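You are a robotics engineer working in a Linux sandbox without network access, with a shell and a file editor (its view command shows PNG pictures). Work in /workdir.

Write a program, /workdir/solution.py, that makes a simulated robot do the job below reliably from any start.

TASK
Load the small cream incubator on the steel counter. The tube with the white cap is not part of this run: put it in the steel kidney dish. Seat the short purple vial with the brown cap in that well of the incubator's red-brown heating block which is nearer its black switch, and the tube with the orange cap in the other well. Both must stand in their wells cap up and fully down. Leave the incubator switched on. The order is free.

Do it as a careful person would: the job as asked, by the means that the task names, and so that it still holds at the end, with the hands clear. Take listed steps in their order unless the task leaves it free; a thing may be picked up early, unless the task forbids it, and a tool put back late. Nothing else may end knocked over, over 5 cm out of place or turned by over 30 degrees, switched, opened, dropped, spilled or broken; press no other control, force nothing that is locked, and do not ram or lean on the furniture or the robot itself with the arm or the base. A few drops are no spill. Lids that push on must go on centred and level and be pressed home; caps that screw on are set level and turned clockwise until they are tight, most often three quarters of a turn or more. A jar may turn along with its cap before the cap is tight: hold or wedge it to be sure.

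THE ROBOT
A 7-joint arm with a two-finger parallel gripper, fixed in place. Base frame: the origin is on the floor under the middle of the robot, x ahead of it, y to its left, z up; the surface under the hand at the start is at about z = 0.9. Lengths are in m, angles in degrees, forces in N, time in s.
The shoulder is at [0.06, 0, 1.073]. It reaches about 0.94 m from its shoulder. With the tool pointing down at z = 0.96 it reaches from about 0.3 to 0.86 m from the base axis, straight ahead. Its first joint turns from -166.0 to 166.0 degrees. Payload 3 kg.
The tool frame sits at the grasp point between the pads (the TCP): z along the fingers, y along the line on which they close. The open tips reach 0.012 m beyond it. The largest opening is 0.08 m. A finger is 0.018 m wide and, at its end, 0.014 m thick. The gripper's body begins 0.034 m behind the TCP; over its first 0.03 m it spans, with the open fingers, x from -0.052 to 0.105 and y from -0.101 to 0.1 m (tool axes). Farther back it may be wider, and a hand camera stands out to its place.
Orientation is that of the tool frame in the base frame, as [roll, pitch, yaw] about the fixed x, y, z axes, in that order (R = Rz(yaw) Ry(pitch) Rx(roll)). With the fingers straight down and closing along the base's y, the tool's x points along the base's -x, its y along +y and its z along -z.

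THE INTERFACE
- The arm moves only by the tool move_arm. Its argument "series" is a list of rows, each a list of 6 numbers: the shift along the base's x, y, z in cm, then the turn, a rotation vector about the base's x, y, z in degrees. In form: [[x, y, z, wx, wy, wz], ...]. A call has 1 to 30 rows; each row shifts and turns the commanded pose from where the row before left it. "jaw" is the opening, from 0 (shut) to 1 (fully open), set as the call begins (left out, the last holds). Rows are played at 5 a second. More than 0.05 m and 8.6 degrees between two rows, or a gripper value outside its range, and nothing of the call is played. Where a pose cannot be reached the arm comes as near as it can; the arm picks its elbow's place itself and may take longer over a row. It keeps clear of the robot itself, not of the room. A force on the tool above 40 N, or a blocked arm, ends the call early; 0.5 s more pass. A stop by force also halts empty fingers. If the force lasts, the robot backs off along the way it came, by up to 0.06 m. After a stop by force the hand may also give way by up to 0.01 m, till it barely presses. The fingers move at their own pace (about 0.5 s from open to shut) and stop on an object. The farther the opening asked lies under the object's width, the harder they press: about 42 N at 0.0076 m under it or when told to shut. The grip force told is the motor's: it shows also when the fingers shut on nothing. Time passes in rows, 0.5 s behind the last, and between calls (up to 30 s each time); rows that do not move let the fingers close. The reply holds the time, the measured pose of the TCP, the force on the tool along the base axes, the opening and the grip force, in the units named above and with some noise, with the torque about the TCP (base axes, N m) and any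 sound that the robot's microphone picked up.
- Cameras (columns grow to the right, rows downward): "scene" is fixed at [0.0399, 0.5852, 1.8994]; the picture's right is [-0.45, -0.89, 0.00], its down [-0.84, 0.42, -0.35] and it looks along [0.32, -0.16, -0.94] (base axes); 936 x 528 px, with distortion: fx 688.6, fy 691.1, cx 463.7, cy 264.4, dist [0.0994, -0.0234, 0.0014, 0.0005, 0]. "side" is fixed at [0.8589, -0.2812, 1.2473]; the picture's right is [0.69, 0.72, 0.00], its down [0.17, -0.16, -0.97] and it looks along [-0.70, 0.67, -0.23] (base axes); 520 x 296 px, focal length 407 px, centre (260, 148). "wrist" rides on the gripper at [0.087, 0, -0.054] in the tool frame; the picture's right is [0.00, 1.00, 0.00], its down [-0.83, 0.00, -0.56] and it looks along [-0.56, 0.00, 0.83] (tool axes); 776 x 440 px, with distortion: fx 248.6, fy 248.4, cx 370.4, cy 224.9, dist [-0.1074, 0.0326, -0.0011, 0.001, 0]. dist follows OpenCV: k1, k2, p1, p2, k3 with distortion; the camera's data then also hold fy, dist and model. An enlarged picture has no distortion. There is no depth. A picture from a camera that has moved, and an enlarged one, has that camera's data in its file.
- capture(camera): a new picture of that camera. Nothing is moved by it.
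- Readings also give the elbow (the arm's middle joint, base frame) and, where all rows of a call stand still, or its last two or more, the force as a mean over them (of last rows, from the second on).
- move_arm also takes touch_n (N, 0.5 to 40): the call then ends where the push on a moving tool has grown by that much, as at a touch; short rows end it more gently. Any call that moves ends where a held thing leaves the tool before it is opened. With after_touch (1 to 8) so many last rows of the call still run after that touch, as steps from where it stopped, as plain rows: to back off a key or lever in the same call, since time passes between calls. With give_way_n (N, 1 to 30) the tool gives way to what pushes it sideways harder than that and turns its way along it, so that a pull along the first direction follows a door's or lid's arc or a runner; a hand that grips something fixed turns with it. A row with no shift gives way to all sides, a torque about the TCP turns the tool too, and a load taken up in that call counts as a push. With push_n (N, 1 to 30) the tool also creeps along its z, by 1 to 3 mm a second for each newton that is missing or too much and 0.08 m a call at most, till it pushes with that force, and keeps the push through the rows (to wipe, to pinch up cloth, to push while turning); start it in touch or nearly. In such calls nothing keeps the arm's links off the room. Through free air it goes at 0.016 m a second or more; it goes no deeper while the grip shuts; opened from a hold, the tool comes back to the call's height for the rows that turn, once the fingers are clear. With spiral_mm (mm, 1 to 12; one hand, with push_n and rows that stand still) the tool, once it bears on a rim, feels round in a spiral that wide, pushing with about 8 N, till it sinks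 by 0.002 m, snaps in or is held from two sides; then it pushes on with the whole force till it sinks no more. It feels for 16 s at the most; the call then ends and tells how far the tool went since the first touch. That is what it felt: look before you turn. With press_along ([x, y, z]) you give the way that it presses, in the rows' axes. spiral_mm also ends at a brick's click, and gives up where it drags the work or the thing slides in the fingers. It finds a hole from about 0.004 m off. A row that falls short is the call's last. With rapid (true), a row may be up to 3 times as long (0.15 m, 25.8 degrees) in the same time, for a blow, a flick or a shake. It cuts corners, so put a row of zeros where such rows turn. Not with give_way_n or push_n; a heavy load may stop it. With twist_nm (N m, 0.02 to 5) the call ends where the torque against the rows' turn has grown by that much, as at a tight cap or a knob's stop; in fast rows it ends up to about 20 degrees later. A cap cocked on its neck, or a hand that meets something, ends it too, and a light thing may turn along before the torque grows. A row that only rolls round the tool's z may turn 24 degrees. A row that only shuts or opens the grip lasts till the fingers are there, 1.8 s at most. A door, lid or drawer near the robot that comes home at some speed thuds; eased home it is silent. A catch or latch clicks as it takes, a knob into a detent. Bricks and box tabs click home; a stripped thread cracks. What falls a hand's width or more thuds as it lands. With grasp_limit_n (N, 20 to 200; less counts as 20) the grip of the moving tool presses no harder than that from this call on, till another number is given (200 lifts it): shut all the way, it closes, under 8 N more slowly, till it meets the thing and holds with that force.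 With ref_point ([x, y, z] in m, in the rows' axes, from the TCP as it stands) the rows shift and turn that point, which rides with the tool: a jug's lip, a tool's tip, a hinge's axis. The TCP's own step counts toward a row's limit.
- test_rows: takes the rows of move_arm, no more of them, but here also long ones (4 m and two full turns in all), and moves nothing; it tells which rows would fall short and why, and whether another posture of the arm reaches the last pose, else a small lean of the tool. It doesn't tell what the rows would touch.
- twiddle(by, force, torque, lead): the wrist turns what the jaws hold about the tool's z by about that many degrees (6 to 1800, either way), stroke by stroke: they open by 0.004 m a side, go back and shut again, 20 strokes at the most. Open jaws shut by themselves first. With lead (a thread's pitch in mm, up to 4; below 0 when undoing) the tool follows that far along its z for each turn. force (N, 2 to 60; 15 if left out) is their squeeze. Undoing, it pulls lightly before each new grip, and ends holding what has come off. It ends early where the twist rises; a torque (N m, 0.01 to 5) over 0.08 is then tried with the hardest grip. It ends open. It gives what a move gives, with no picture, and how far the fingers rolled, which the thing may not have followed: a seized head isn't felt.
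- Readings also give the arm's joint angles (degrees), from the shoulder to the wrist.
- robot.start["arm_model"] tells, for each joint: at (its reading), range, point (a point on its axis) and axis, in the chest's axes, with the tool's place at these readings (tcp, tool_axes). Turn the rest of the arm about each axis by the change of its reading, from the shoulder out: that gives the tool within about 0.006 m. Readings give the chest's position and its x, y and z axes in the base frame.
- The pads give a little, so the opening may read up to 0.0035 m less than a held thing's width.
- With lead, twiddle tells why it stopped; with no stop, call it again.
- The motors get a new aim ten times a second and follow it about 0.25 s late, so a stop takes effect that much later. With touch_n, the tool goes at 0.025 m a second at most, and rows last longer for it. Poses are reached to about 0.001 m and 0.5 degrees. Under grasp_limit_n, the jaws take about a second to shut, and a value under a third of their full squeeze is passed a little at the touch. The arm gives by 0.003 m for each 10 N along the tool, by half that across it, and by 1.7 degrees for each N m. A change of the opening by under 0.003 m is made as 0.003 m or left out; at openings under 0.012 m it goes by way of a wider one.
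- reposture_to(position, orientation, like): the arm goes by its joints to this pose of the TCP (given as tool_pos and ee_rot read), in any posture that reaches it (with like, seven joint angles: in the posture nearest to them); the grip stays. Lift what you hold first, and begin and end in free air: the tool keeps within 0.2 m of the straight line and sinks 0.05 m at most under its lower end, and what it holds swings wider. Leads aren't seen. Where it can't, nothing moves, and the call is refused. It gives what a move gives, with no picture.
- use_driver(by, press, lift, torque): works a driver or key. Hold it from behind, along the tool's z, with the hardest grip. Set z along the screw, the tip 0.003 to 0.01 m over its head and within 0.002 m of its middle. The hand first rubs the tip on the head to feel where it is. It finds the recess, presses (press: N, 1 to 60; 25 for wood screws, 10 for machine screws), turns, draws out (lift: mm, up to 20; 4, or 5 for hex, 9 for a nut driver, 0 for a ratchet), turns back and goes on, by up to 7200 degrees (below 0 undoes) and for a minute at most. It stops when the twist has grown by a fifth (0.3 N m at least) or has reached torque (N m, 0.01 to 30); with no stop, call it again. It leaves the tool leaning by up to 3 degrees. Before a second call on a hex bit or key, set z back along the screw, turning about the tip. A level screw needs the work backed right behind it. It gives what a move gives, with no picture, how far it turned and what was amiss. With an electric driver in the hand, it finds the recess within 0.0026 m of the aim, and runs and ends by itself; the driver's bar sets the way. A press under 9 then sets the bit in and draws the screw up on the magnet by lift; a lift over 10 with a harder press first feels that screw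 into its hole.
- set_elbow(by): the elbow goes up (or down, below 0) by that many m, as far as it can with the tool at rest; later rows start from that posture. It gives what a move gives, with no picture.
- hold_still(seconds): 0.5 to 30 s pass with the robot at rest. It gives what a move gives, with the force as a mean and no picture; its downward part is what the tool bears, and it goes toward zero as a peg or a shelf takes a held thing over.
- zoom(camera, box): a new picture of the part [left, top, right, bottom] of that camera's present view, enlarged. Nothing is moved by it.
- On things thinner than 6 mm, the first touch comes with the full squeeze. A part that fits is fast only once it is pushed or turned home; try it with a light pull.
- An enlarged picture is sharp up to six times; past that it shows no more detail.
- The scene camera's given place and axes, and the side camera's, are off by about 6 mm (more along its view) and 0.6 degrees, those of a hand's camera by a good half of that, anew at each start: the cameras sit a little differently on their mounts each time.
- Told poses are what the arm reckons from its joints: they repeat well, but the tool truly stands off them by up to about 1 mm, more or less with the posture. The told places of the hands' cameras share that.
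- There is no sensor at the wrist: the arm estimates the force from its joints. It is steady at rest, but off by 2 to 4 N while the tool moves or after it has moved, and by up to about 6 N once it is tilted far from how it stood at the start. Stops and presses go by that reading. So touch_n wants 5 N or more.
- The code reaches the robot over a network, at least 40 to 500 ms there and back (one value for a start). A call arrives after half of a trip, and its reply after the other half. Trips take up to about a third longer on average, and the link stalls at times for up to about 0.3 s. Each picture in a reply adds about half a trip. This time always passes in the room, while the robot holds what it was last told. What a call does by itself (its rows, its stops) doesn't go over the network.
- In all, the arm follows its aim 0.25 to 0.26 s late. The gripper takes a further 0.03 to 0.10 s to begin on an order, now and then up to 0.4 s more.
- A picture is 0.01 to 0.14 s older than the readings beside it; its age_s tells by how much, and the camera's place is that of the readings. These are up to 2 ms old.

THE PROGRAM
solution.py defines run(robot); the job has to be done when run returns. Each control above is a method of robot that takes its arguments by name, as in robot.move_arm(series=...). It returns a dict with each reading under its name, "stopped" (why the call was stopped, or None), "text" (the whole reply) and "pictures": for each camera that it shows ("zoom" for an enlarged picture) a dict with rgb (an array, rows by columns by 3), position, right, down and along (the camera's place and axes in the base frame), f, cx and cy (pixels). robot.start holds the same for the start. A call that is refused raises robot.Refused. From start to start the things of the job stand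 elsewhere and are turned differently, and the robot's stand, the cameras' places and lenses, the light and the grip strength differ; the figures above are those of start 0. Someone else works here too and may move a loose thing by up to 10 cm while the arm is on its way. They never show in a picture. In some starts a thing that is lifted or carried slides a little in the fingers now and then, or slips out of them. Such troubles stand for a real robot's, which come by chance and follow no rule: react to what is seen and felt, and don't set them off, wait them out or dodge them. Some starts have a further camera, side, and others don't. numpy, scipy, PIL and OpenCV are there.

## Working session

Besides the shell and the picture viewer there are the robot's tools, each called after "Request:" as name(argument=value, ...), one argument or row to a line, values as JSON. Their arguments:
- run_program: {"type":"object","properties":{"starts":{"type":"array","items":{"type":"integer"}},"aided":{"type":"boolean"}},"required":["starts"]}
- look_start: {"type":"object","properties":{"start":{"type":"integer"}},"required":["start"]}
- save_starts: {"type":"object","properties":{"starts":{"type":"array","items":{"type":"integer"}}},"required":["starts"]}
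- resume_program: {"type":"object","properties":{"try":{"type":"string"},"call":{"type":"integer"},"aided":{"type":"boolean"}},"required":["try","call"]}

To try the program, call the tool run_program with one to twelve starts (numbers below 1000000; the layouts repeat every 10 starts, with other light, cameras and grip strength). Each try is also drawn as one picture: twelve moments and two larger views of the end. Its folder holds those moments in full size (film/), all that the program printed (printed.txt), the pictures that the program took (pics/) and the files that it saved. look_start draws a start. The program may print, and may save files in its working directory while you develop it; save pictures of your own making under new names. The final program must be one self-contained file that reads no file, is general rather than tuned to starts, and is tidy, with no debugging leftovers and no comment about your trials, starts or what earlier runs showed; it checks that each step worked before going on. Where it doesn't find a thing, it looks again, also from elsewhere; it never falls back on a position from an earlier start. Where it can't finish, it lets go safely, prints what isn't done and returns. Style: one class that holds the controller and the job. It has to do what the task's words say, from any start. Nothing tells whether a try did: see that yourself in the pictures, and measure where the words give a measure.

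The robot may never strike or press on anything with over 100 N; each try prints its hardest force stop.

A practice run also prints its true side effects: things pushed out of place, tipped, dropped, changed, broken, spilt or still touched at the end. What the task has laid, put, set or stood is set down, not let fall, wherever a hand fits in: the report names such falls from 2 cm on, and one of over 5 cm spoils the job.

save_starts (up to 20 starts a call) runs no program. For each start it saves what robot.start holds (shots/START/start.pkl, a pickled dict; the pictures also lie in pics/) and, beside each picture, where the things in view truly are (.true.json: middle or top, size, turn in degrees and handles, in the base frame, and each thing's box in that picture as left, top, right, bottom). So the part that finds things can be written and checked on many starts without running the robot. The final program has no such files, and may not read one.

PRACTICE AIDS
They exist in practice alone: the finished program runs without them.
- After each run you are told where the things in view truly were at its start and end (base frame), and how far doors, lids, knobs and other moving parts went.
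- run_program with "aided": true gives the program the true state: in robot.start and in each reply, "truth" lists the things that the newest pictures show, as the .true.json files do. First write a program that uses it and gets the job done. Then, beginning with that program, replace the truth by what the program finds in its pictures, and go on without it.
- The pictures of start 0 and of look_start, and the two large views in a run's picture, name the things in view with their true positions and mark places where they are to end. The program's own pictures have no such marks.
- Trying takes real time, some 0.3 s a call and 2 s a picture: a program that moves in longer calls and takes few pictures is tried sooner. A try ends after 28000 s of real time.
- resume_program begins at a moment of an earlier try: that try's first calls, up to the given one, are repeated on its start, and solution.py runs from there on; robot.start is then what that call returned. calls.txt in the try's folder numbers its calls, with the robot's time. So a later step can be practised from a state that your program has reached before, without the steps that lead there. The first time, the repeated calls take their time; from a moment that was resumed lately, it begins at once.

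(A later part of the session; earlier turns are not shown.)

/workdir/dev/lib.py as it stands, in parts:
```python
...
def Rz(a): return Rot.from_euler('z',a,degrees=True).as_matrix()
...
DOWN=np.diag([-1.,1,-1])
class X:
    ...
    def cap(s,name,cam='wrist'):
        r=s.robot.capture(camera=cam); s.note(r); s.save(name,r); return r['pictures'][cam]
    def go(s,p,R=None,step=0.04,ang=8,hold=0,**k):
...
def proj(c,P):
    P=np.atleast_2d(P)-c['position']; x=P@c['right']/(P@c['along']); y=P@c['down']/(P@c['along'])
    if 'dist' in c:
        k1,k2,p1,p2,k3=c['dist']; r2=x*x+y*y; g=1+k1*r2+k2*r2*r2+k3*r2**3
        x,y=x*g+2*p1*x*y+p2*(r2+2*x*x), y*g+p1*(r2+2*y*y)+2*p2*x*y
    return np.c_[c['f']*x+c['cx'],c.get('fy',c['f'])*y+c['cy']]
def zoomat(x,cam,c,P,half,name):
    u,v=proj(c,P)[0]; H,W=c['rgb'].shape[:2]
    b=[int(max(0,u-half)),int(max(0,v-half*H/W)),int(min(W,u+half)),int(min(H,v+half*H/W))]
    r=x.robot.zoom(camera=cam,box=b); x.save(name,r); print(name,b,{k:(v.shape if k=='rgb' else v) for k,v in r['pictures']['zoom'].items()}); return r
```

```bash
cd /workdir; ls . runs/003_start2 runs/003_start2/*/; head -c 3000 runs/003_start2/printed.txt; cat runs/003_start2/calls.txt
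```

```text
.:
dev
pics
runs
shots
solution.py
start0
v

runs/003_start2:
a.pkl
b.pkl
c.pkl
calls.txt
d0.pkl
d1.pkl
d2.pkl
film
film.png
pics
printed.txt
solution.py
z1.pkl
z2.pkl
z3.pkl
z4.pkl
z5.pkl
zd0.pkl
zd1.pkl
zd2.pkl

runs/003_start2/film/:
00_0s.png
01_0s.png
02_5s.png
03_5s.png
04_11s.png
05_11s.png
06_17s.png
07_17s.png
08_23s.png
09_23s.png
10_24s.png
11_24s.png

runs/003_start2/pics/:
000_scene.json
000_scene.png
000_side.json
000_side.png
000_wrist.json
000_wrist.png
002_wrist.json
002_wrist.png
004_wrist.json
004_wrist.png
005_zoom.json
005_zoom.png
006_zoom.json
006_zoom.png
008_zoom.json
008_zoom.png
010_wrist.json
010_wrist.png
011_zoom.json
011_zoom.png
012_zoom.json
012_zoom.png
016_wrist.json
016_wrist.png
017_zoom.json
017_zoom.png
022_wrist.json
022_wrist.png
023_zoom.json
023_zoom.png
027_wrist.json
027_wrist.png
029_zoom.json
029_zoom.png
go [0.41 0.27 1.2 ] err mm [-0.2 -0.4 -0.1] [0.1 0.  0. ] t 1.3 None F [0.4, -1.2, 0.2] gap 0.0799 0.0 q [35.6, -21.6, 1.7, 122.3, 0.7, 79.2, 37.0] []
go [0.61 0.34 1.05] err mm [ 0.9  0.8 -0.4] [-0.   0.1  0. ] t 4.0 None F [-1.9, -1.3, 1.5] gap 0.0799 0.1 q [31.8, 18.4, -0.1, 97.0, 0.1, 64.7, 31.7] []
z1 [293, 135, 533, 271] {'position': array([0.5232, 0.3396, 1.1031]), 'right': array([-1.e-03,  1.e+00, -2.e-04]), 'down': array([0.827 , 0.001 , 0.5622]), 'along': array([ 5.622e-01,  5.000e-04, -8.270e-01]), 'f': 768.1, 'cx': 245.8, 'cy': 292.6, 'age_s': 0.027, 'rgb': (443, 776, 3)}
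z2 [444, 130, 544, 187] {'position': array([0.5232, 0.3395, 1.1031]), 'right': array([-1.e-03,  1.e+00, -2.e-04]), 'down': array([0.827 , 0.001 , 0.5621]), 'along': array([ 5.621e-01,  4.000e-04, -8.270e-01]), 'f': 1761.1, 'cx': -527.3, 'cy': 713.0, 'age_s': 0.049, 'rgb': (443, 776, 3)}
z3 [191, 232, 551, 436] {'position': array([0.5232, 0.3395, 1.1032]), 'right': array([-1.e-03,  1.e+00, -2.e-04]), 'down': array([0.827 , 0.001 , 0.5621]), 'along': array([ 5.621e-01,  4.000e-04, -8.270e-01]), 'f': 487.1, 'cx': 388.1, 'cy': -14.0, 'age_s': 0.038, 'rgb': (443, 776, 3)}
go [0.61 0.34 1.05] err mm [ 0.   0.8 -0.3] [-0. -0.  0.] t 7.8 None F [-1.3, -1.2, 0.2] gap 0.0 20.8 q [31.8, 18.2, -0.1, 97.3, 0.0, 64.5, 31.7] []
z4 [307, 298, 435, 370] {'position': array([0.5232, 0.3395, 1.1031]), 'right': array([-1.e-03,  1.e+00, -2.e-04]), 'down': array([0.8271, 0.001 , 0.5621]), 'along': array([ 5.621e-01,  4.000e-04, -8.271e-01]), 'f': 1410.9, 'cx': 385.2, 'cy': -419.8, 'age_s': 0.053, 'rgb': (443, 776, 3)}
z5 [522, 212, 678, 300] {'position': array([ 0.4728, -0.0102,  2.2779]), 'right': array([0.927, 0.375, 0.   ]), 'down': array([ 0.3667, -0.9064, -0.2098]), 'along': array([-0.0787,  0.1945, -0.9777]), 'f': 4133.6, 'cx': -344.0, 'cy': 312.8, 'age_s': 0.028, 'rgb': (526, 936, 3)}
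go [0.36 0.31 1.08] err mm [ 0.1 -0.1 -0.4] [-0.   0.  -0.1] t 11.2 None F [-2.1, 0.6, -2.5] gap 0.0797 0.0 q [40.4, -20.6, 5.1, 139.1, 2.0, 61.4, 44.4] []
go [0.36 0.31 1.  ] err mm [ 0.3  0.2 -0.1] [ 0.   0.2 -0.1] t 12.5 None F [-0.7, -1.9, 0.2] gap 0.0797 0.1 q [39.8, -14.4, 6.0, 145.7, 2.1, 48.7, 44.4] []
zd0 [271, 153, 471, 266] {'position': array([0.2737, 0.3091, 1.0539]), 'right': array([ 6.e-04,  1.e+00, -8.e-04]), 'down': array([ 8.289e-01, -1.000e-04,  5.595e-01]), 'along': array([ 0.5595, -0.001 , -0.8289]), 'f': 940.7, 'cx': 386.4, 'cy': 281.2, 'age_s': 0.033, 'rgb': (443, 776, 3)}
go [0.36 0.31 1.08] err mm [-0.1 -0.3 -0.2] [ 0.   0.2 -0.1] t 14.7 None F [-0.8, -0.9, -1.0] gap 0.0797 0.1 q [39.4, -20.6, 6.1, 139.0, 2.5, 61.7, 44.0] []
go [0.34  0.197 1.08 ] err mm [-0.5 -0.4 -0.5] [ 0.2  0.2 -0. ] t 16.1 None F [-0.4, 0.0, -0.6] gap 0.0797 0.1 q [36.4, -37.9, -1.3, 152.8, -0.6, 65.2, 35.7] []
go [0.34  0.197 1.   ] err mm [ 0.6 -0.3 -0.6] [ 0.   0.2 -0.1] t 17.4 None F [0.8, -0.9, 0.3] gap 0.0797 0.0 q [35.8, -31.4, -0.8, 160.7, -0.4, 51.0, 35.5] []
zd1 [272, 169, 472, 282] {'position': a1 1.3 s move_arm
2 1.7 s capture
3 4.0 s move_arm
4 4.3 s capture
5 4.7 s zoom
6 5.0 s zoom
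7 5.4 s zoom
8 7.8 s move_arm
9 8.0 s capture
10 8.4 s zoom
11 8.8 s zoom
12 11.2 s move_arm
13 12.5 s move_arm
14 12.8 s capture
15 13.2 s zoom
16 14.7 s move_arm
17 16.1 s move_arm
18 17.4 s move_arm
19 17.7 s capture
20 18.1 s zoom
21 19.6 s move_arm
22 21.4 s move_arm
23 22.3 s move_arm
24 22.6 s capture
25 23.0 s zoom
26 24.1 s move_arm
```

```bash
cd /workdir; cat > dev/mont.py <<'E'
import sys,pickle,cv2,numpy as np,os
def load(f):
    if f.endswith('.pkl'):
        d=pickle.load(open(f,'rb')); return list(d['pictures'].values())[0]['rgb'][:,:,::-1]
    return cv2.imread(f)
def mont(ims,cols,w=None,names=None):
    w=w or ims[0].shape[1]; h=max(int(i.shape[0]*w/i.shape[1]) for i in ims)
    out=np.zeros((h*((len(ims)+cols-1)//cols),w*cols,3),np.uint8)
    for k,i in enumerate(ims):
        i=cv2.resize(i,(w,int(i.shape[0]*w/i.shape[1])),interpolation=cv2.INTER_AREA if w<i.shape[1] else cv2.INTER_LINEAR).copy()
        if names: cv2.putText(i,names[k],(4,16),0,0.5,(0,255,255),1)
        out[k//cols*h:k//cols*h+i.shape[0],k%cols*w:k%cols*w+w]=i
    return out
if __name__=='__main__':
    out,cols,w=sys.argv[1],int(sys.argv[2]),int(sys.argv[3]); fs=sys.argv[4:]
    cv2.imwrite(out,mont([load(f) for f in fs],cols,w,[os.path.basename(f)[:-4] for f in fs]))
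E
cd runs/003_start2; python3 ../../dev/mont.py ../../v/m.png 2 776 b.pkl z1.pkl z2.pkl z3.pkl z4.pkl z5.pkl;  python3 ../../dev/mont.py ../../v/m2.png 2 776 d0.pkl zd0.pkl d1.pkl zd1.pkl d2.pkl zd2.pkl
```

```text
(no output)
```

View /workdir/v/m.png

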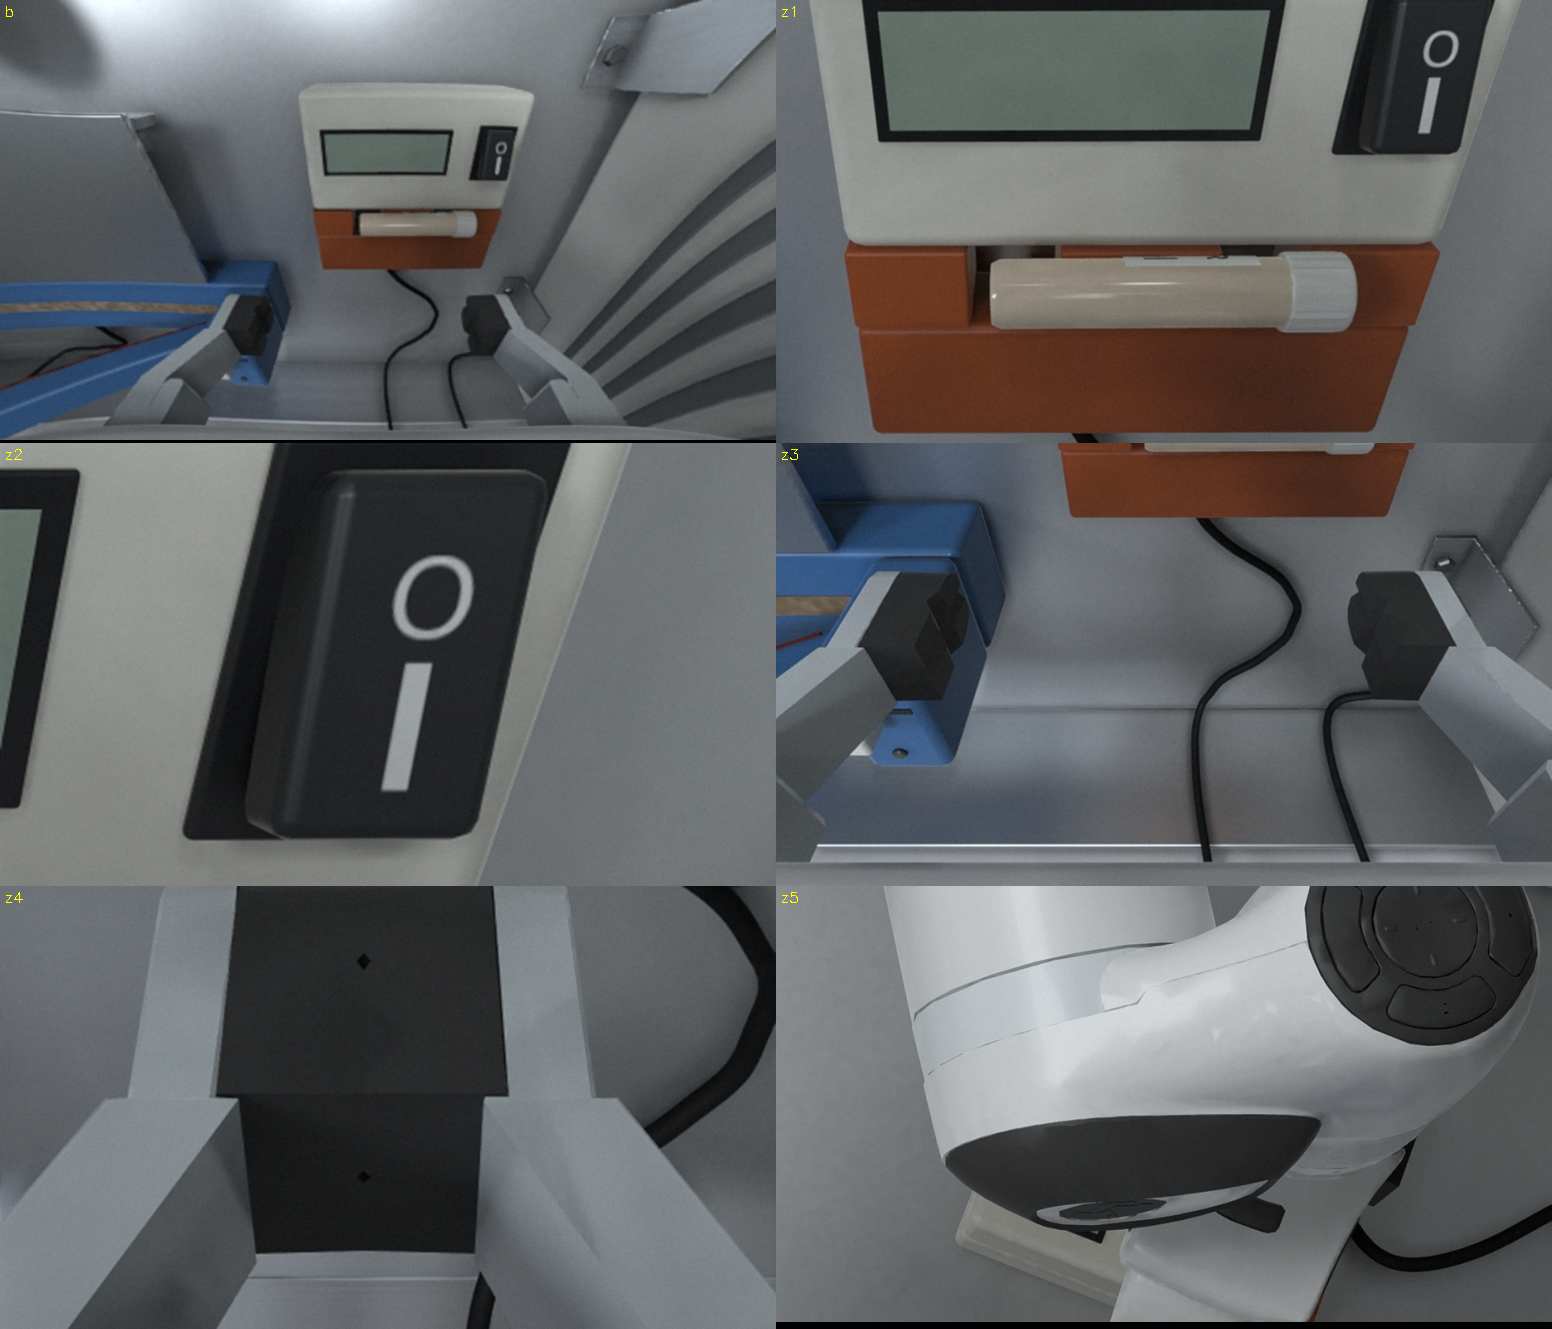

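View /workdir/v/m2.png

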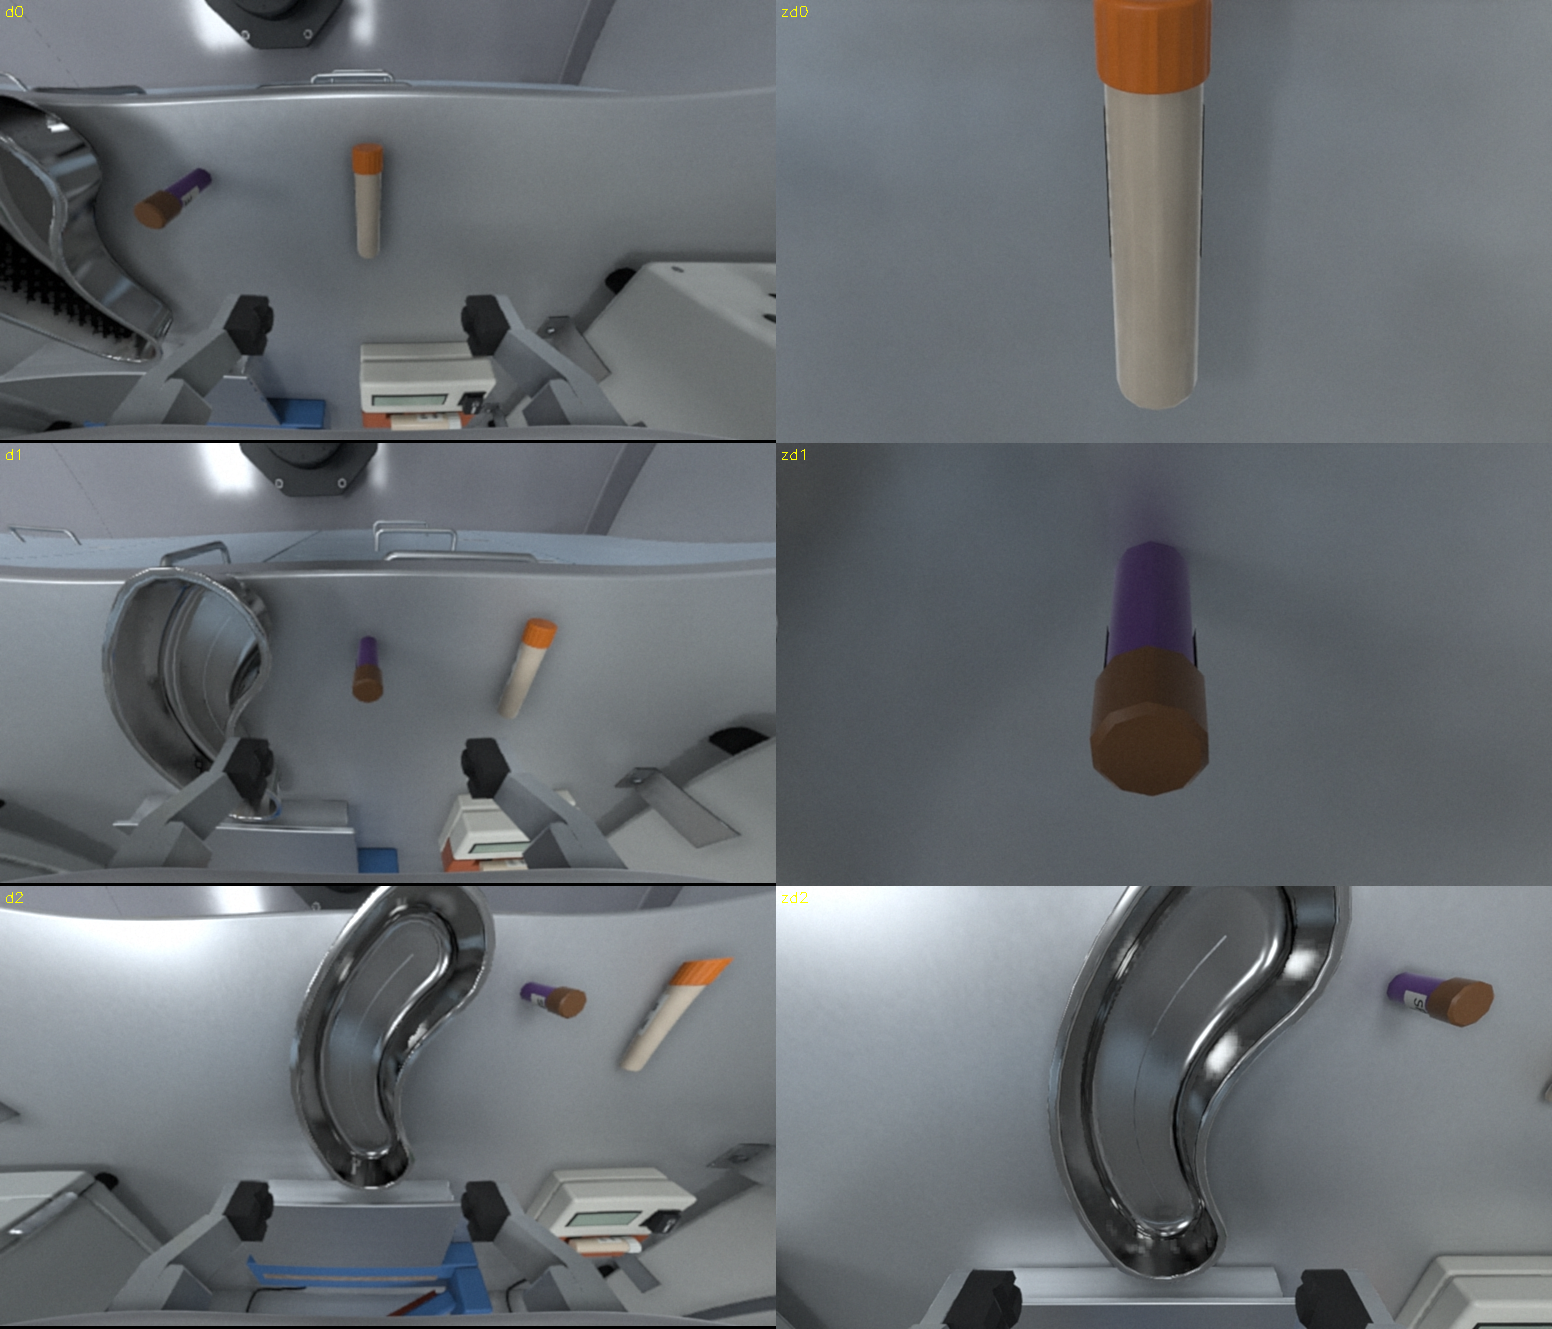

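```bash
cd /workdir; cat > dev/geo.py <<'E'
import sys; sys.path.insert(0,'/workdir/dev')
from lib import *
import json,glob
def truth(s):
    seen={}
    for f in glob.glob(f'/workdir/shots/{s}/pics/*.true.json'):
        for t in json.load(open(f))['things']: seen.setdefault(t['name'],t)
    return seen
def frame(T):
    wl=np.array(T['incubator left well']['top']); wr=np.array(T['incubator right well']['top'])
    a=T['incubator left well']['yaw']+90; B=Rz(a); O=(wl+wr)/2-0.021*B[:,0]; O[2]=0.9
    return O,B
def start(s): return pickle.load(open(f'/workdir/shots/{s}/start.pkl','rb'))
def ray(c,uv):
    K=np.array([[c['f'],0,c['cx']],[0,c.get('fy',c['f']),c['cy']],[0,0,1]])
    n=cv2.undistortPointsIter(np.array(uv,float).reshape(-1,1,2),K,np.array(c.get('dist',np.zeros(5)),float),None,None,(3,50,1e-9)).reshape(-1,2)
    d=n[:,:1]*c['right']+n[:,1:]*c['down']+c['along']; return d/np.linalg.norm(d,axis=1)[:,None]
def tri(obs):
    A=np.zeros((3,3)); b=np.zeros(3); rs=[]
    for s,cam,uv in obs:
        c=start(s)['pictures'][cam]; O,B=frame(truth(s)); o=B.T@(c['position']-O); d=B.T@ray(c,uv)[0]
        M=np.eye(3)-np.outer(d,d); A+=M; b+=M@o; rs.append((M,o))
    p=np.linalg.solve(A,b); return np.round(p,3),[round(float(np.linalg.norm(M@(p-o))),3) for M,o in rs]
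def box(im,c,O,B,lo,hi,col):
    for ax in range(3):
        for i in (0,1):
            for j in (0,1):
                P=np.zeros((30,3)); o=[k for k in range(3) if k!=ax]
                P[:,ax]=np.linspace(lo[ax],hi[ax],30); P[:,o[0]]=(lo,hi)[i][o[0]]; P[:,o[1]]=(lo,hi)[j][o[1]]
                Pw=O+P@B.T; d=Pw-c['position']; ok=(d@c['along'])>0.45*np.linalg.norm(d,axis=1)
                if ok.sum()>1: cv2.polylines(im,[np.int32(proj(c,Pw[ok]))],False,col,1,cv2.LINE_AA)
E
python3 - <<'E'
import sys; sys.path.insert(0,'/workdir/dev')
from geo import *
print('auto top front',tri([(3,'scene',(680,165)),(9,'scene',(681,68)),(2,'scene',(553,73))]))
print('auto low front',tri([(4,'scene',(591,131)),(9,'scene',(612,180)),(5,'scene',(299,455)),(8,'scene',(308,405)),(3,'scene',(617,266))]))
print('auto top back',tri([(4,'side',(424,51)),(3,'side',(487,53)),(0,'side',(437,48))]))
print('auto top front',tri([(4,'side',(268,51)),(3,'side',(322,52)),(0,'side',(282,57))]))
print('label SPORE', tri([(1,'scene',(237,232)),(2,'scene',(722,208)),(7,'scene',(252,260)),(3,'scene',(858,378))]))
print('sealer table corner',tri([(0,'scene',(431,273)),(4,'scene',(539,378)),(6,'scene',(452,228)),(10,'scene',(569,323))]))
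print('sealer table corner2',tri([(0,'scene',(487,116)),(6,'scene',(627,184)),(10,'scene',(504,505))]))
for s in range(10):
    O,B=frame(truth(s)); T=truth(s)
    f=lambda p:np.round(B.T@(np.array(p)-O),3)
    print(s,'shoulder',f([.06,0,1.073]),'tool',f(start(s)['tool_pos']),'vial',f(T['spore test vial']['centre']),'dish',f(T['kidney dish']['centre']),(T['kidney dish']['yaw']-T['incubator left well']['yaw']-90)%360)
E
```

```text
auto top front (array([-0.189,  0.046,  0.566]), [0.017, 0.023, 0.007])
auto low front (array([-0.205,  0.152,  0.05 ]), [0.007, 0.007, 0.008, 0.007, 0.015])
auto top back (array([0.251, 0.191, 0.358]), [0.001, 0.001, 0.001])
auto top front (array([-0.212,  0.193,  0.347]), [0.016, 0.006, 0.017])
label SPORE (array([ 0.017, -0.089,  0.711]), [0.003, 0.013, 0.003, 0.013])
sealer table corner (array([-0.06 , -0.194,  0.057]), [0.005, 0.005, 0.002, 0.003])
sealer table corner2 (array([-0.063, -0.464,  0.065]), [0.004, 0.004, 0.004])
0 shoulder [-0.618 -0.313  0.173] tool [-0.174 -0.355  0.325] vial [-0.074 -0.106  0.026] dish [-0.219 -0.382  0.021] 133.0
1 shoulder [-0.567 -0.313  0.173] tool [-0.082 -0.23   0.362] vial [-0.306 -0.166  0.026] dish [-0.222 -0.413  0.021] 154.0
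2 shoulder [-0.55  -0.37   0.173] tool [-0.181 -0.062  0.376] vial [-0.27  -0.173  0.026] dish [-0.213 -0.296  0.021] 349.0
3 shoulder [-0.65  -0.27   0.173] tool [-0.466  0.228  0.365] vial [-0.294 -0.093  0.026] dish [-0.27  -0.411  0.021] 88.0
4 shoulder [-0.55  -0.37   0.173] tool [-0.322 -0.057  0.371] vial [-0.28  -0.005  0.026] dish [-0.198 -0.237  0.021] 283.0
5 shoulder [-0.55  -0.32   0.173] tool [-0.077 -0.248  0.396] vial [-0.237  0.033  0.026] dish [-0.203 -0.38   0.021] 54.0
6 shoulder [-0.6   -0.32   0.173] tool [-0.389  0.093  0.328] vial [-0.164 -0.017  0.026] dish [-0.22  -0.247  0.021] 301.0
7 shoulder [-0.6   -0.32   0.173] tool [-0.457  0.069  0.338] vial [-0.209  0.04   0.026] dish [-0.206 -0.227  0.021] 105.0
8 shoulder [-0.6   -0.32   0.173] tool [-0.131 -0.331  0.405] vial [-0.276  0.065  0.026] dish [-0.218 -0.254  0.021] 135.0
9 shoulder [-0.667 -0.362  0.173] tool [-0.388 -0.034  0.355] vial [-0.121 -0.039  0.026] dish [-0.21  -0.278  0.021] 52.0
```

```bash
cd /workdir; python3 - <<'E'
import sys; sys.path.insert(0,'/workdir/dev')
from geo import *
from mont import mont
boxes=[([-0.21,0.16,0.02],[0.25,0.62,0.36],(255,0,0)),([0.015,-1.2,0.65],[0.35,0.7,1.1],(0,255,0)),([-0.06,-0.465,0],[0.19,-0.19,0.06],(255,255,0)),([0.1,-0.49,0],[0.2,-0.13,0.11],(255,255,0)),([0.11,-0.49,0.06],[0.17,-0.38,0.23],(255,0,255)),([-0.33,-1.2,-0.001],[0.35,0.7,0],(0,255,255)),([-0.1,-1.1,0],[0.27,-0.65,0.33],(255,128,0))]
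ims=[]
for s,cam in [(3,'scene'),(6,'scene'),(7,'scene'),(1,'scene'),(4,'side'),(6,'side'),(1,'side'),(2,'side')]:
    c=start(s)['pictures'][cam]; im=c['rgb'].copy(); O,B=frame(truth(s))
    for lo,hi,col in boxes: box(im,c,O,B,lo,hi,col)
    ims.append(im[:,:,::-1])
cv2.imwrite('v/m.png',mont(ims,2,850))
E
```

```text
(no output)
```

View /workdir/v/m.png

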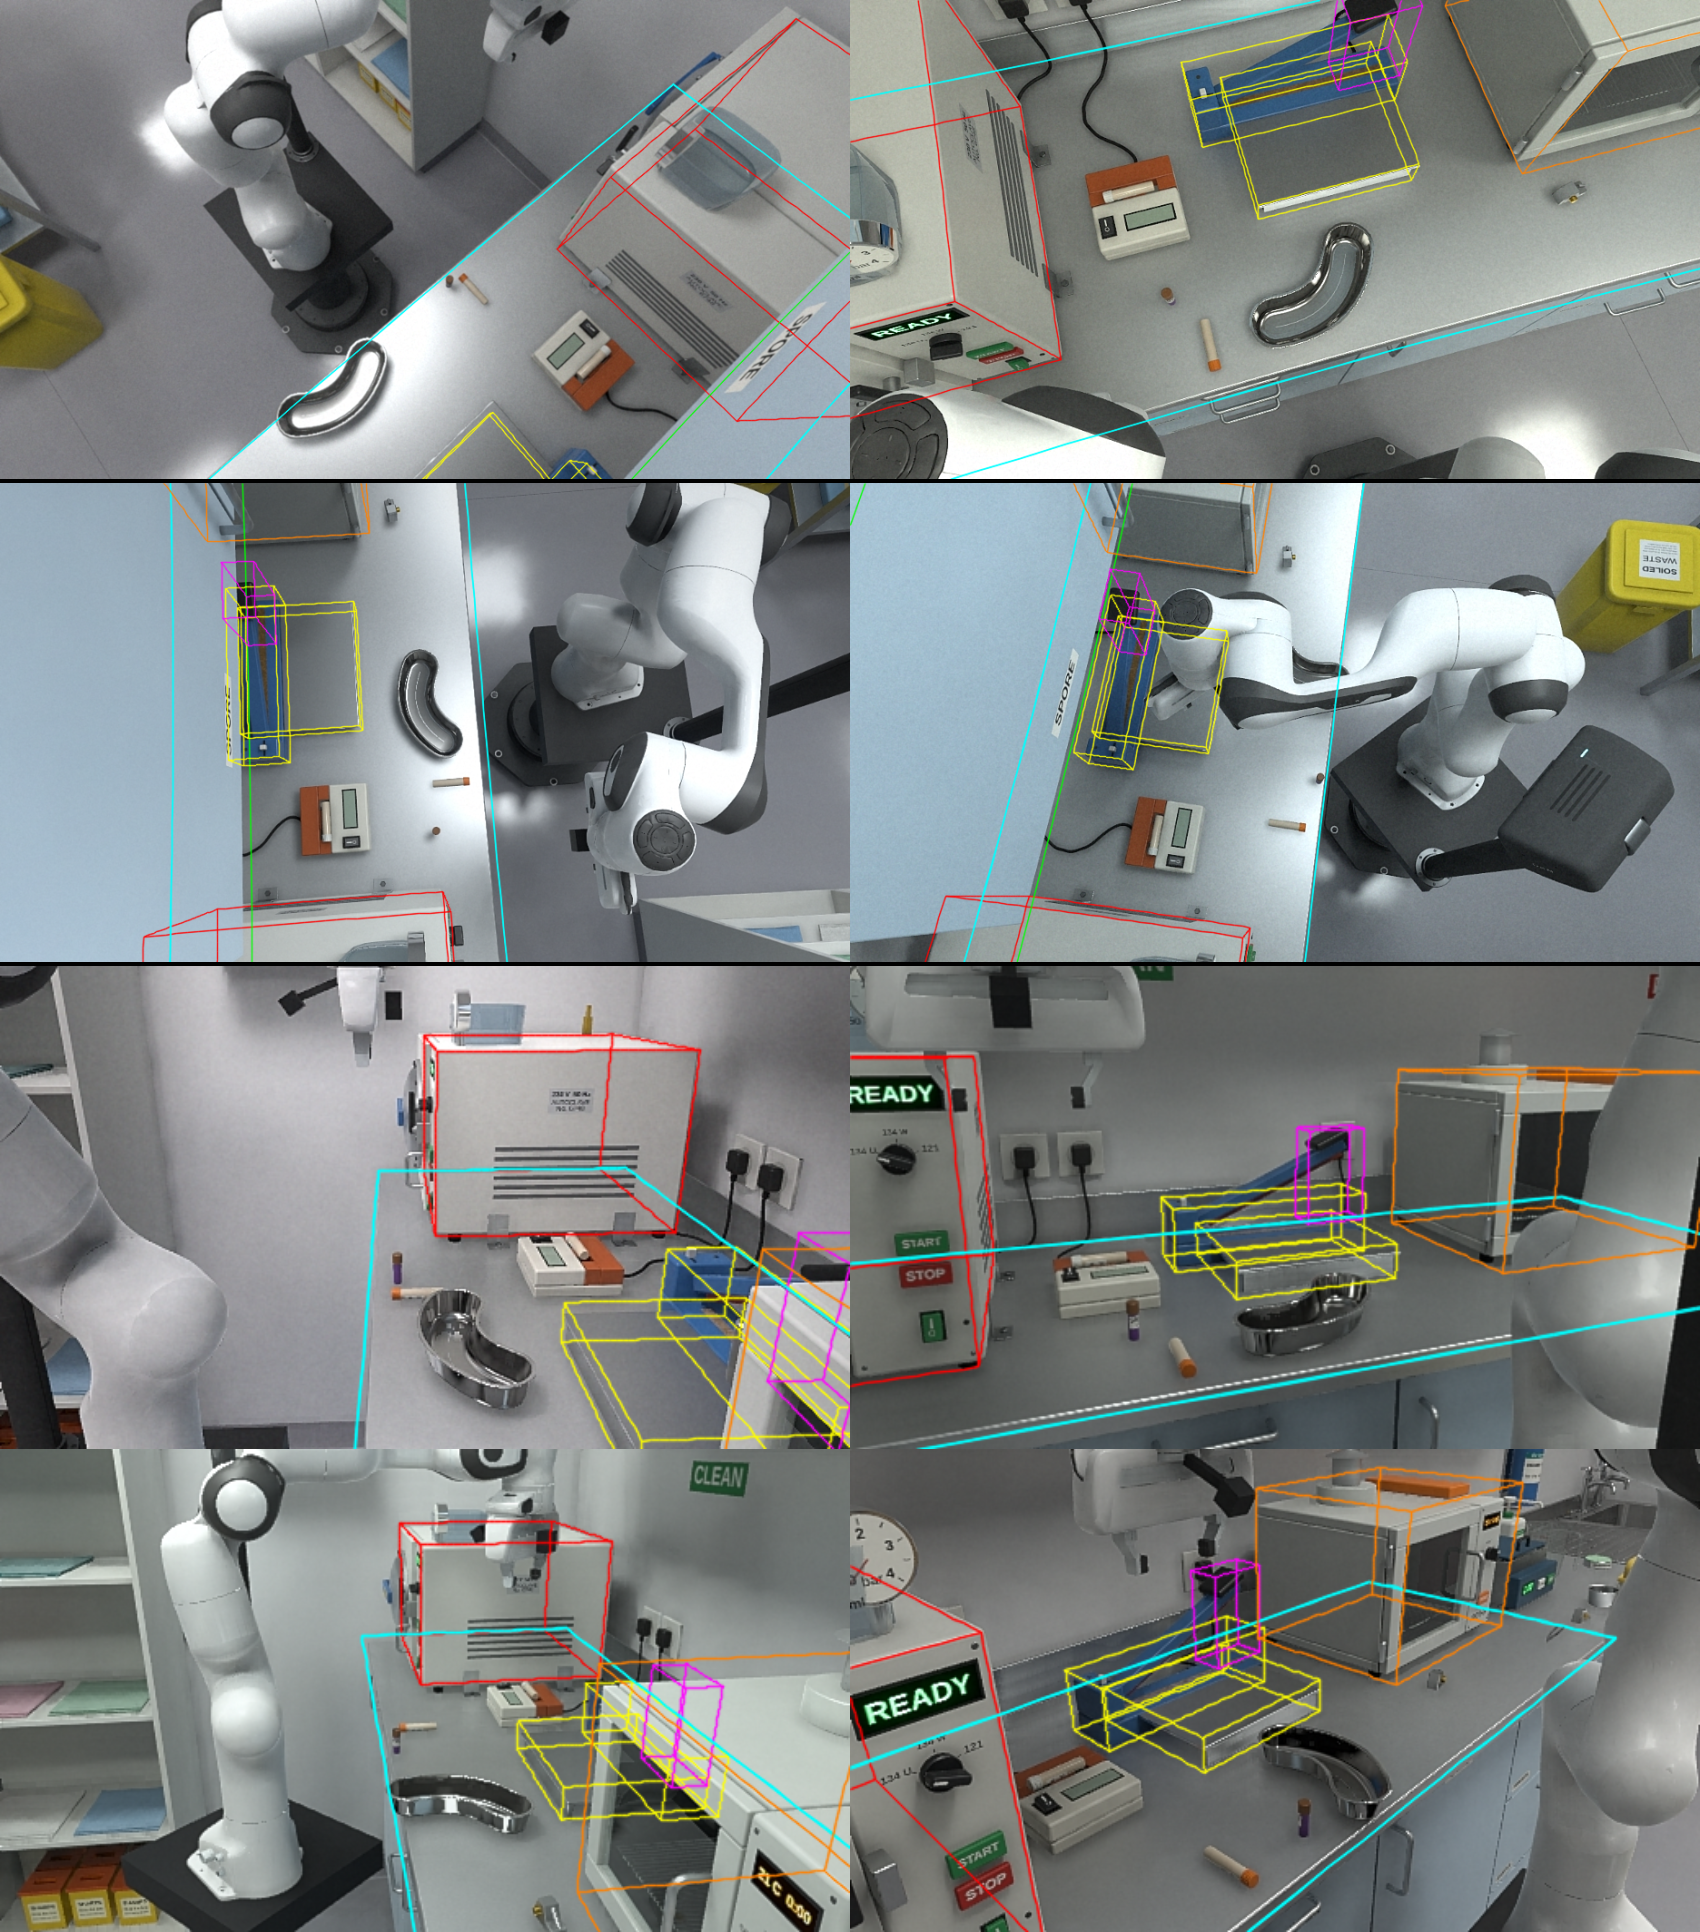

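```bash
cd /workdir; cat > dev/e2.py <<'E'
def setup(x):
    T=x.truth
    wl=np.array(T['incubator left well']['top']); wr=np.array(T['incubator right well']['top'])
    B=Rz(T['incubator left well']['yaw']+90); O=(wl+wr)/2-0.021*B[:,0]; O[2]=0.9
    return O,B,(lambda a,b,c: O+B@np.array([a,b,c]))
def run(robot):
    x=X(robot); O,B,W=setup(x); R0=B@DOWN
    sc=robot.start['pictures']['side']
    P=W(-0.25,-0.2,0.2)
    d=P-sc['position']; az=np.degrees(np.arctan2(d[1],d[0])); print('side',sc['position'],az,np.linalg.norm(d))
    r=robot.test_rows(series=[[0,0,-10,0,0,0],[0,0,0,0,0,170],[50,0,0,0,0,0]]); print(r)
    r=robot.test_rows(series=[[0,0,-10,0,0,0]]); print(r)
    for k,a in enumerate([az+90,az]):
        a=(a+90)%180-90
        x.go(P,Rz(a)@DOWN,jaw=0.25 if k else 1)
        zoomat(x,'side',sc,P+[0,0,0.07],110,f'h{k}')
        zoomat(x,'side',sc,P+[0,0,0.02],50,f'hh{k}')
    x.go(W(-0.1,-0.05,0.2),R0,jaw=1)
    # views of the incubator
    for k,(p,a) in enumerate([((0.05,-0.02,0.12),0),((0.0,0.0,0.12),60),((0.0,0.04,0.12),90)]):
        x.go(W(*p),Rz(a)@R0); c=x.cap(f'i{k}'); zoomat(x,'wrist',c,W(0,0,0.048),200,f'iz{k}')
    T=np.array(x.truth['counterweight tube']['centre'])
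    R1=Rz(90)@R0
    x.go(T+[0,0,0.06],R1,jaw=0.45,hold=2); x.cap('w0')
    x.go(T+[0,0,0.0065],R1,hold=2,touch_n=8); x.cap('w1')
    x.go(x.p,jaw=0,grasp_limit_n=25,hold=4); c=x.cap('w2')
    x.go(T+[0,0,0.08],R1,hold=2); c=x.cap('w3'); zoomat(x,'wrist',c,x.p,160,'w3z'); print(x.truth['counterweight tube'])
    for k,(p,a) in enumerate([((0.0,0.04,0.12),90),((0.0,0.0,0.12),45),((0.07,-0.02,0.12),0)]):
        x.go(W(*p),Rz(a)@R0); c=x.cap(f'j{k}'); zoomat(x,'wrist',c,W(0,0,0.048),200,f'jz{k}')
    D=x.truth['kidney dish']; yaw=(D['yaw']+90)%180-90; G=np.array(D['centre'])+Rz(D['yaw'])@[0,-0.013,0]; G[2]=0.9
    x.go(W(-0.1,-0.05,0.2),R0)
    x.go(G+[0,0,0.2],Rz(yaw)@DOWN); x.cap('k0')
    x.go(G+[0,0,0.06],hold=2); x.cap('k1')
    x.go(G+[0,0,0.012],touch_n=6); x.cap('k2'); print(x.truth['counterweight tube'])
    x.go(x.p,jaw=0.3,hold=3); x.cap('k3')
    x.go(G+[0,0,0.12]); x.cap('k4'); print(x.truth['counterweight tube'],x.truth['kidney dish'])
    x.go(G+[0,0,0.2],R0,jaw=0)
    x.go(W(-0.034+0.009,0.05,0.2),Rz(90)@R0)
    x.go(W(-0.034+0.009,0.05,0.085),hold=2); x.cap('s0')
    x.go(W(-0.034+0.009,0.05,0.062),touch_n=10); x.cap('s1'); print(x.r['text'],x.truth['incubator switch'])
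    x.go(W(-0.034+0.009,0.05,0.12))
    x.go(W(0.0,-0.03,0.15),R0,jaw=1); c=x.cap('s2'); zoomat(x,'wrist',c,W(0,0,0.048),140,'s2z'); zoomat(x,'wrist',c,W(-0.034,0.05,0.05),50,'s2zz')
E
cat dev/lib.py dev/e2.py > solution.py
```

```text
(no output)
```

Request:
run_program(
  starts=[4],
  aided=true,
)

```text
start 4: the program ran to its end; ended at 51 s after 58 calls; force stops 0; side effects: cyto b was dropped, not set down; counterweight tube was let fall 5 cm into its place; picture: runs/004_start4/film.png
truly, at the start (base frame, m): counterweight tube middle [0.626, 0.375, 0.956], turned -180.0 degrees; kidney dish middle [0.412, 0.133, 0.921], turned -77.0 degrees; spore test vial middle [0.33, 0.365, 0.926], turned 175.0 degrees; incubator left well top [0.631, 0.4, 0.92], turned -90.0 degrees; cell fluid tube middle [0.36, 0.31, 0.908], turned -90.0 degrees; incubator right well top [0.631, 0.34, 0.92], turned -90.0 degrees; incubator switch middle [0.576, 0.42, 0.953], turned to -12.0 degrees (shut -12.0, open 12.0); autoclave program dial middle [0.389, 0.585, 1.155], turned to 0.0 degrees (shut 0.0, open 140.0); autoclave start key middle [0.396, 0.573, 1.065], slid to -0.0 (shut 0.0, open 0.003); autoclave stop key middle [0.396, 0.573, 1.03], slid to -0.0 (shut 0.0, open 0.003); autoclave lock lever middle [0.367, 0.678, 1.115], turned to 0.0 degrees (shut 0.0, open 90.0); autoclave switch middle [0.395, 0.573, 0.971], turned to 12.0 degrees (shut -12.0, open 12.0)
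truly, at the end (base frame, m): counterweight tube middle [0.669, 0.422, 0.956], turned -1.0 degrees; kidney dish middle [0.425, 0.145, 0.921], turned -67.0 degrees; spore test vial middle [0.33, 0.365, 0.926], turned 175.0 degrees; incubator left well top [0.631, 0.4, 0.92], turned -90.0 degrees; cell fluid tube middle [0.36, 0.31, 0.908], turned -90.0 degrees; incubator right well top [0.631, 0.34, 0.92], turned -90.0 degrees; incubator switch middle [0.578, 0.42, 0.953], turned to 12.0 degrees (shut -12.0, open 12.0); spore incubator middle [0.61, 0.37, 0.924], turned -90.0 degrees; sealing time slider middle [0.738, 0.22, 1.008], slid to 0.012 (shut 0.0, open 0.024); spore incubator cord middle [0.84, 0.386, 0.928]; heat sealer middle [0.673, 0.06, 0.95], turned -90.0 degrees; autoclave start key middle [0.396, 0.573, 1.065], slid to -0.0 (shut 0.0, open 0.003); autoclave stop key middle [0.396, 0.573, 1.03], slid to -0.0 (shut 0.0, open 0.003); spore incubator plug middle [0.938, 0.37, 1.07], turned -90.0 degrees; autoclave switch middle [0.395, 0.573, 0.971], turned to 12.0 degrees (shut -12.0, open 12.0); sealer arm middle [0.75, 0.031, 1.048], turned to -24.0 degrees (shut -24.0, open 0.0)
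truly, parts that move: incubator switch turns from -12 (shut) to 12 (open) degrees: -12 at the start, -12 to 12 on the way, 12 at the end; autoclave program dial turns from 0 (shut) to 140 (open) degrees: 0 at the start, 0 to 0 on the way, 0 at the end; autoclave start key slides from 0 (shut) to 3 (open) mm: -0 at the start, -0 to -0 on the way, -0 at the end; autoclave stop key slides from 0 (shut) to 3 (open) mm: -0 at the start, -0 to -0 on the way, -0 at the end; autoclave lock lever turns from 0 (shut) to 90 (open) degrees: 0 at the start, 0 to 0 on the way, 0 at the end; autoclave switch turns from -12 (shut) to 12 (open) degrees: 12 at the start, 12 to 12 on the way, 12 at the end; sealing time slider slides from 0 (shut) to 24 (open) mm: 12 at the start, 12 to 12 on the way, 12 at the end; sealer arm turns from -24 (shut) to 0 (open) degrees: -24 at the start, -24 to -24 on the way, -24 at the end
the force on the tool changed by as much as was asked; the commanded pose now lies on the row's line, as far along as the tool got F [-1.1, -0.5, 1.6] gap 0.0155 23.1 q [66.4, 31.3, -33.1, 94.8, 19.3, 59.8, -62.7] []
clock: 47.2
tool_pos: [0.5852, 0.4207, 0.9732]
ee_rot: [179.8, 0.0, -90.1]
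contact_force: [-1.1, -0.5, 1.6]
ft_torque: [-0.02, -0.09, 0.02]
finger_gap: 0.0155
finger_force: 23.1
joint angles: [66.4, 31.3, -33.1, 94.8, 19.3, 59.8, -62.7]
elbow: [0.191, 0.1859, 1.307]
joints allow a turn about the tool's z of: [200.0, -160.0]
chest position: [-0.0, 0.0001, 1.0729]
chest axes: [[1.0, 0.0, 0.0], [0.0, 1.0, 0.0], [0.0, 0.0, 1.0]]
heard: click
stopped in row 1: the force on the tool changed by as much as was asked; the commanded pose now lies on the row's line, as far along as the tool got
clock: 47.2
tool_pos: [0.5852, 0.4207, 0.9732]
ee_rot: [179.8, 0.0, -90.1]
contact_force: [-1.1, -0.5, 1.6]
ft_torque: [-0.02, -0.09, 0.02]
finger_gap: 0.0155
finger_force: 23.1
joint angles: [66.4, 31.3, -33.1, 94.8, 19.3, 59.8, -62.7]
elbow: [0.191, 0.1859, 1.307]
joints allow a turn about the tool's z of: [200.0, -160.0]
chest position: [-0.0, 0.0001, 1.0729]
chest axes: [[1.0, 0.0, 0.0], [0.0, 1.0, 0.0], [0.0, 0.0, 1.0]]
heard: click
stopped in row 1: the force on the tool changed by as much as was asked; the commanded pose now lies on the row's line, as far along as the tool got {'name': 'incubator switch', 'centre': [0.578, 0.42, 0.953], 'handles': [[0.578, 0.42, 0.958]], 'moves': 'turns', 'axis': [0.0, 1.0, 0.0], 'pivot': [0.577, 0.42, 0.951], 'now': 11.9, 'shut_open': [-12.0, 12.0]}
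go [0.585 0.42  1.02 ] err mm [-0.2  0.   0.1] [-0.  -0.1 -0. ] t 48.2 None F [0.1, -1.1, -0.9] gap 0.0155 23.3 q [66.4, 28.0, -33.6, 92.3, 16.8, 64.9, -61.2] []
go [0.61 0.34 1.05] err mm [-0.2 -0.4  0.5] [0. 0. 0.] t 51.2 None F [0.4, -0.8, -1.4] gap 0.0801 0.2 q [75.0, 26.5, -51.3, 96.7, 22.1, 67.7, 18.0] []
s2z [273, 123, 553, 282] {'position': array([0.5234, 0.3389, 1.1036]), 'right': array([-7.e-04,  1.e+00, -1.e-03]), 'down': array([0.8276, 0.0011, 0.5613]), 'along': array([ 5.613e-01, -4.000e-04, -8.276e-01]), 'f': 649.7, 'cx': 265.4, 'cy': 283.7, 'age_s': 0.037, 'rgb': (443, 776, 3)}
s2zz [445, 130, 545, 187] {'position': array([0.5233, 0.3389, 1.1036]), 'right': array([-0.0015,  1.    , -0.0011]), 'down': array([0.8276, 0.0018, 0.5613]), 'along': array([ 5.612e-01, -1.000e-04, -8.276e-01]), 'f': 1758.5, 'cx': -533.4, 'cy': 712.2, 'age_s': 0.027, 'rgb': (443, 776, 3)}
```

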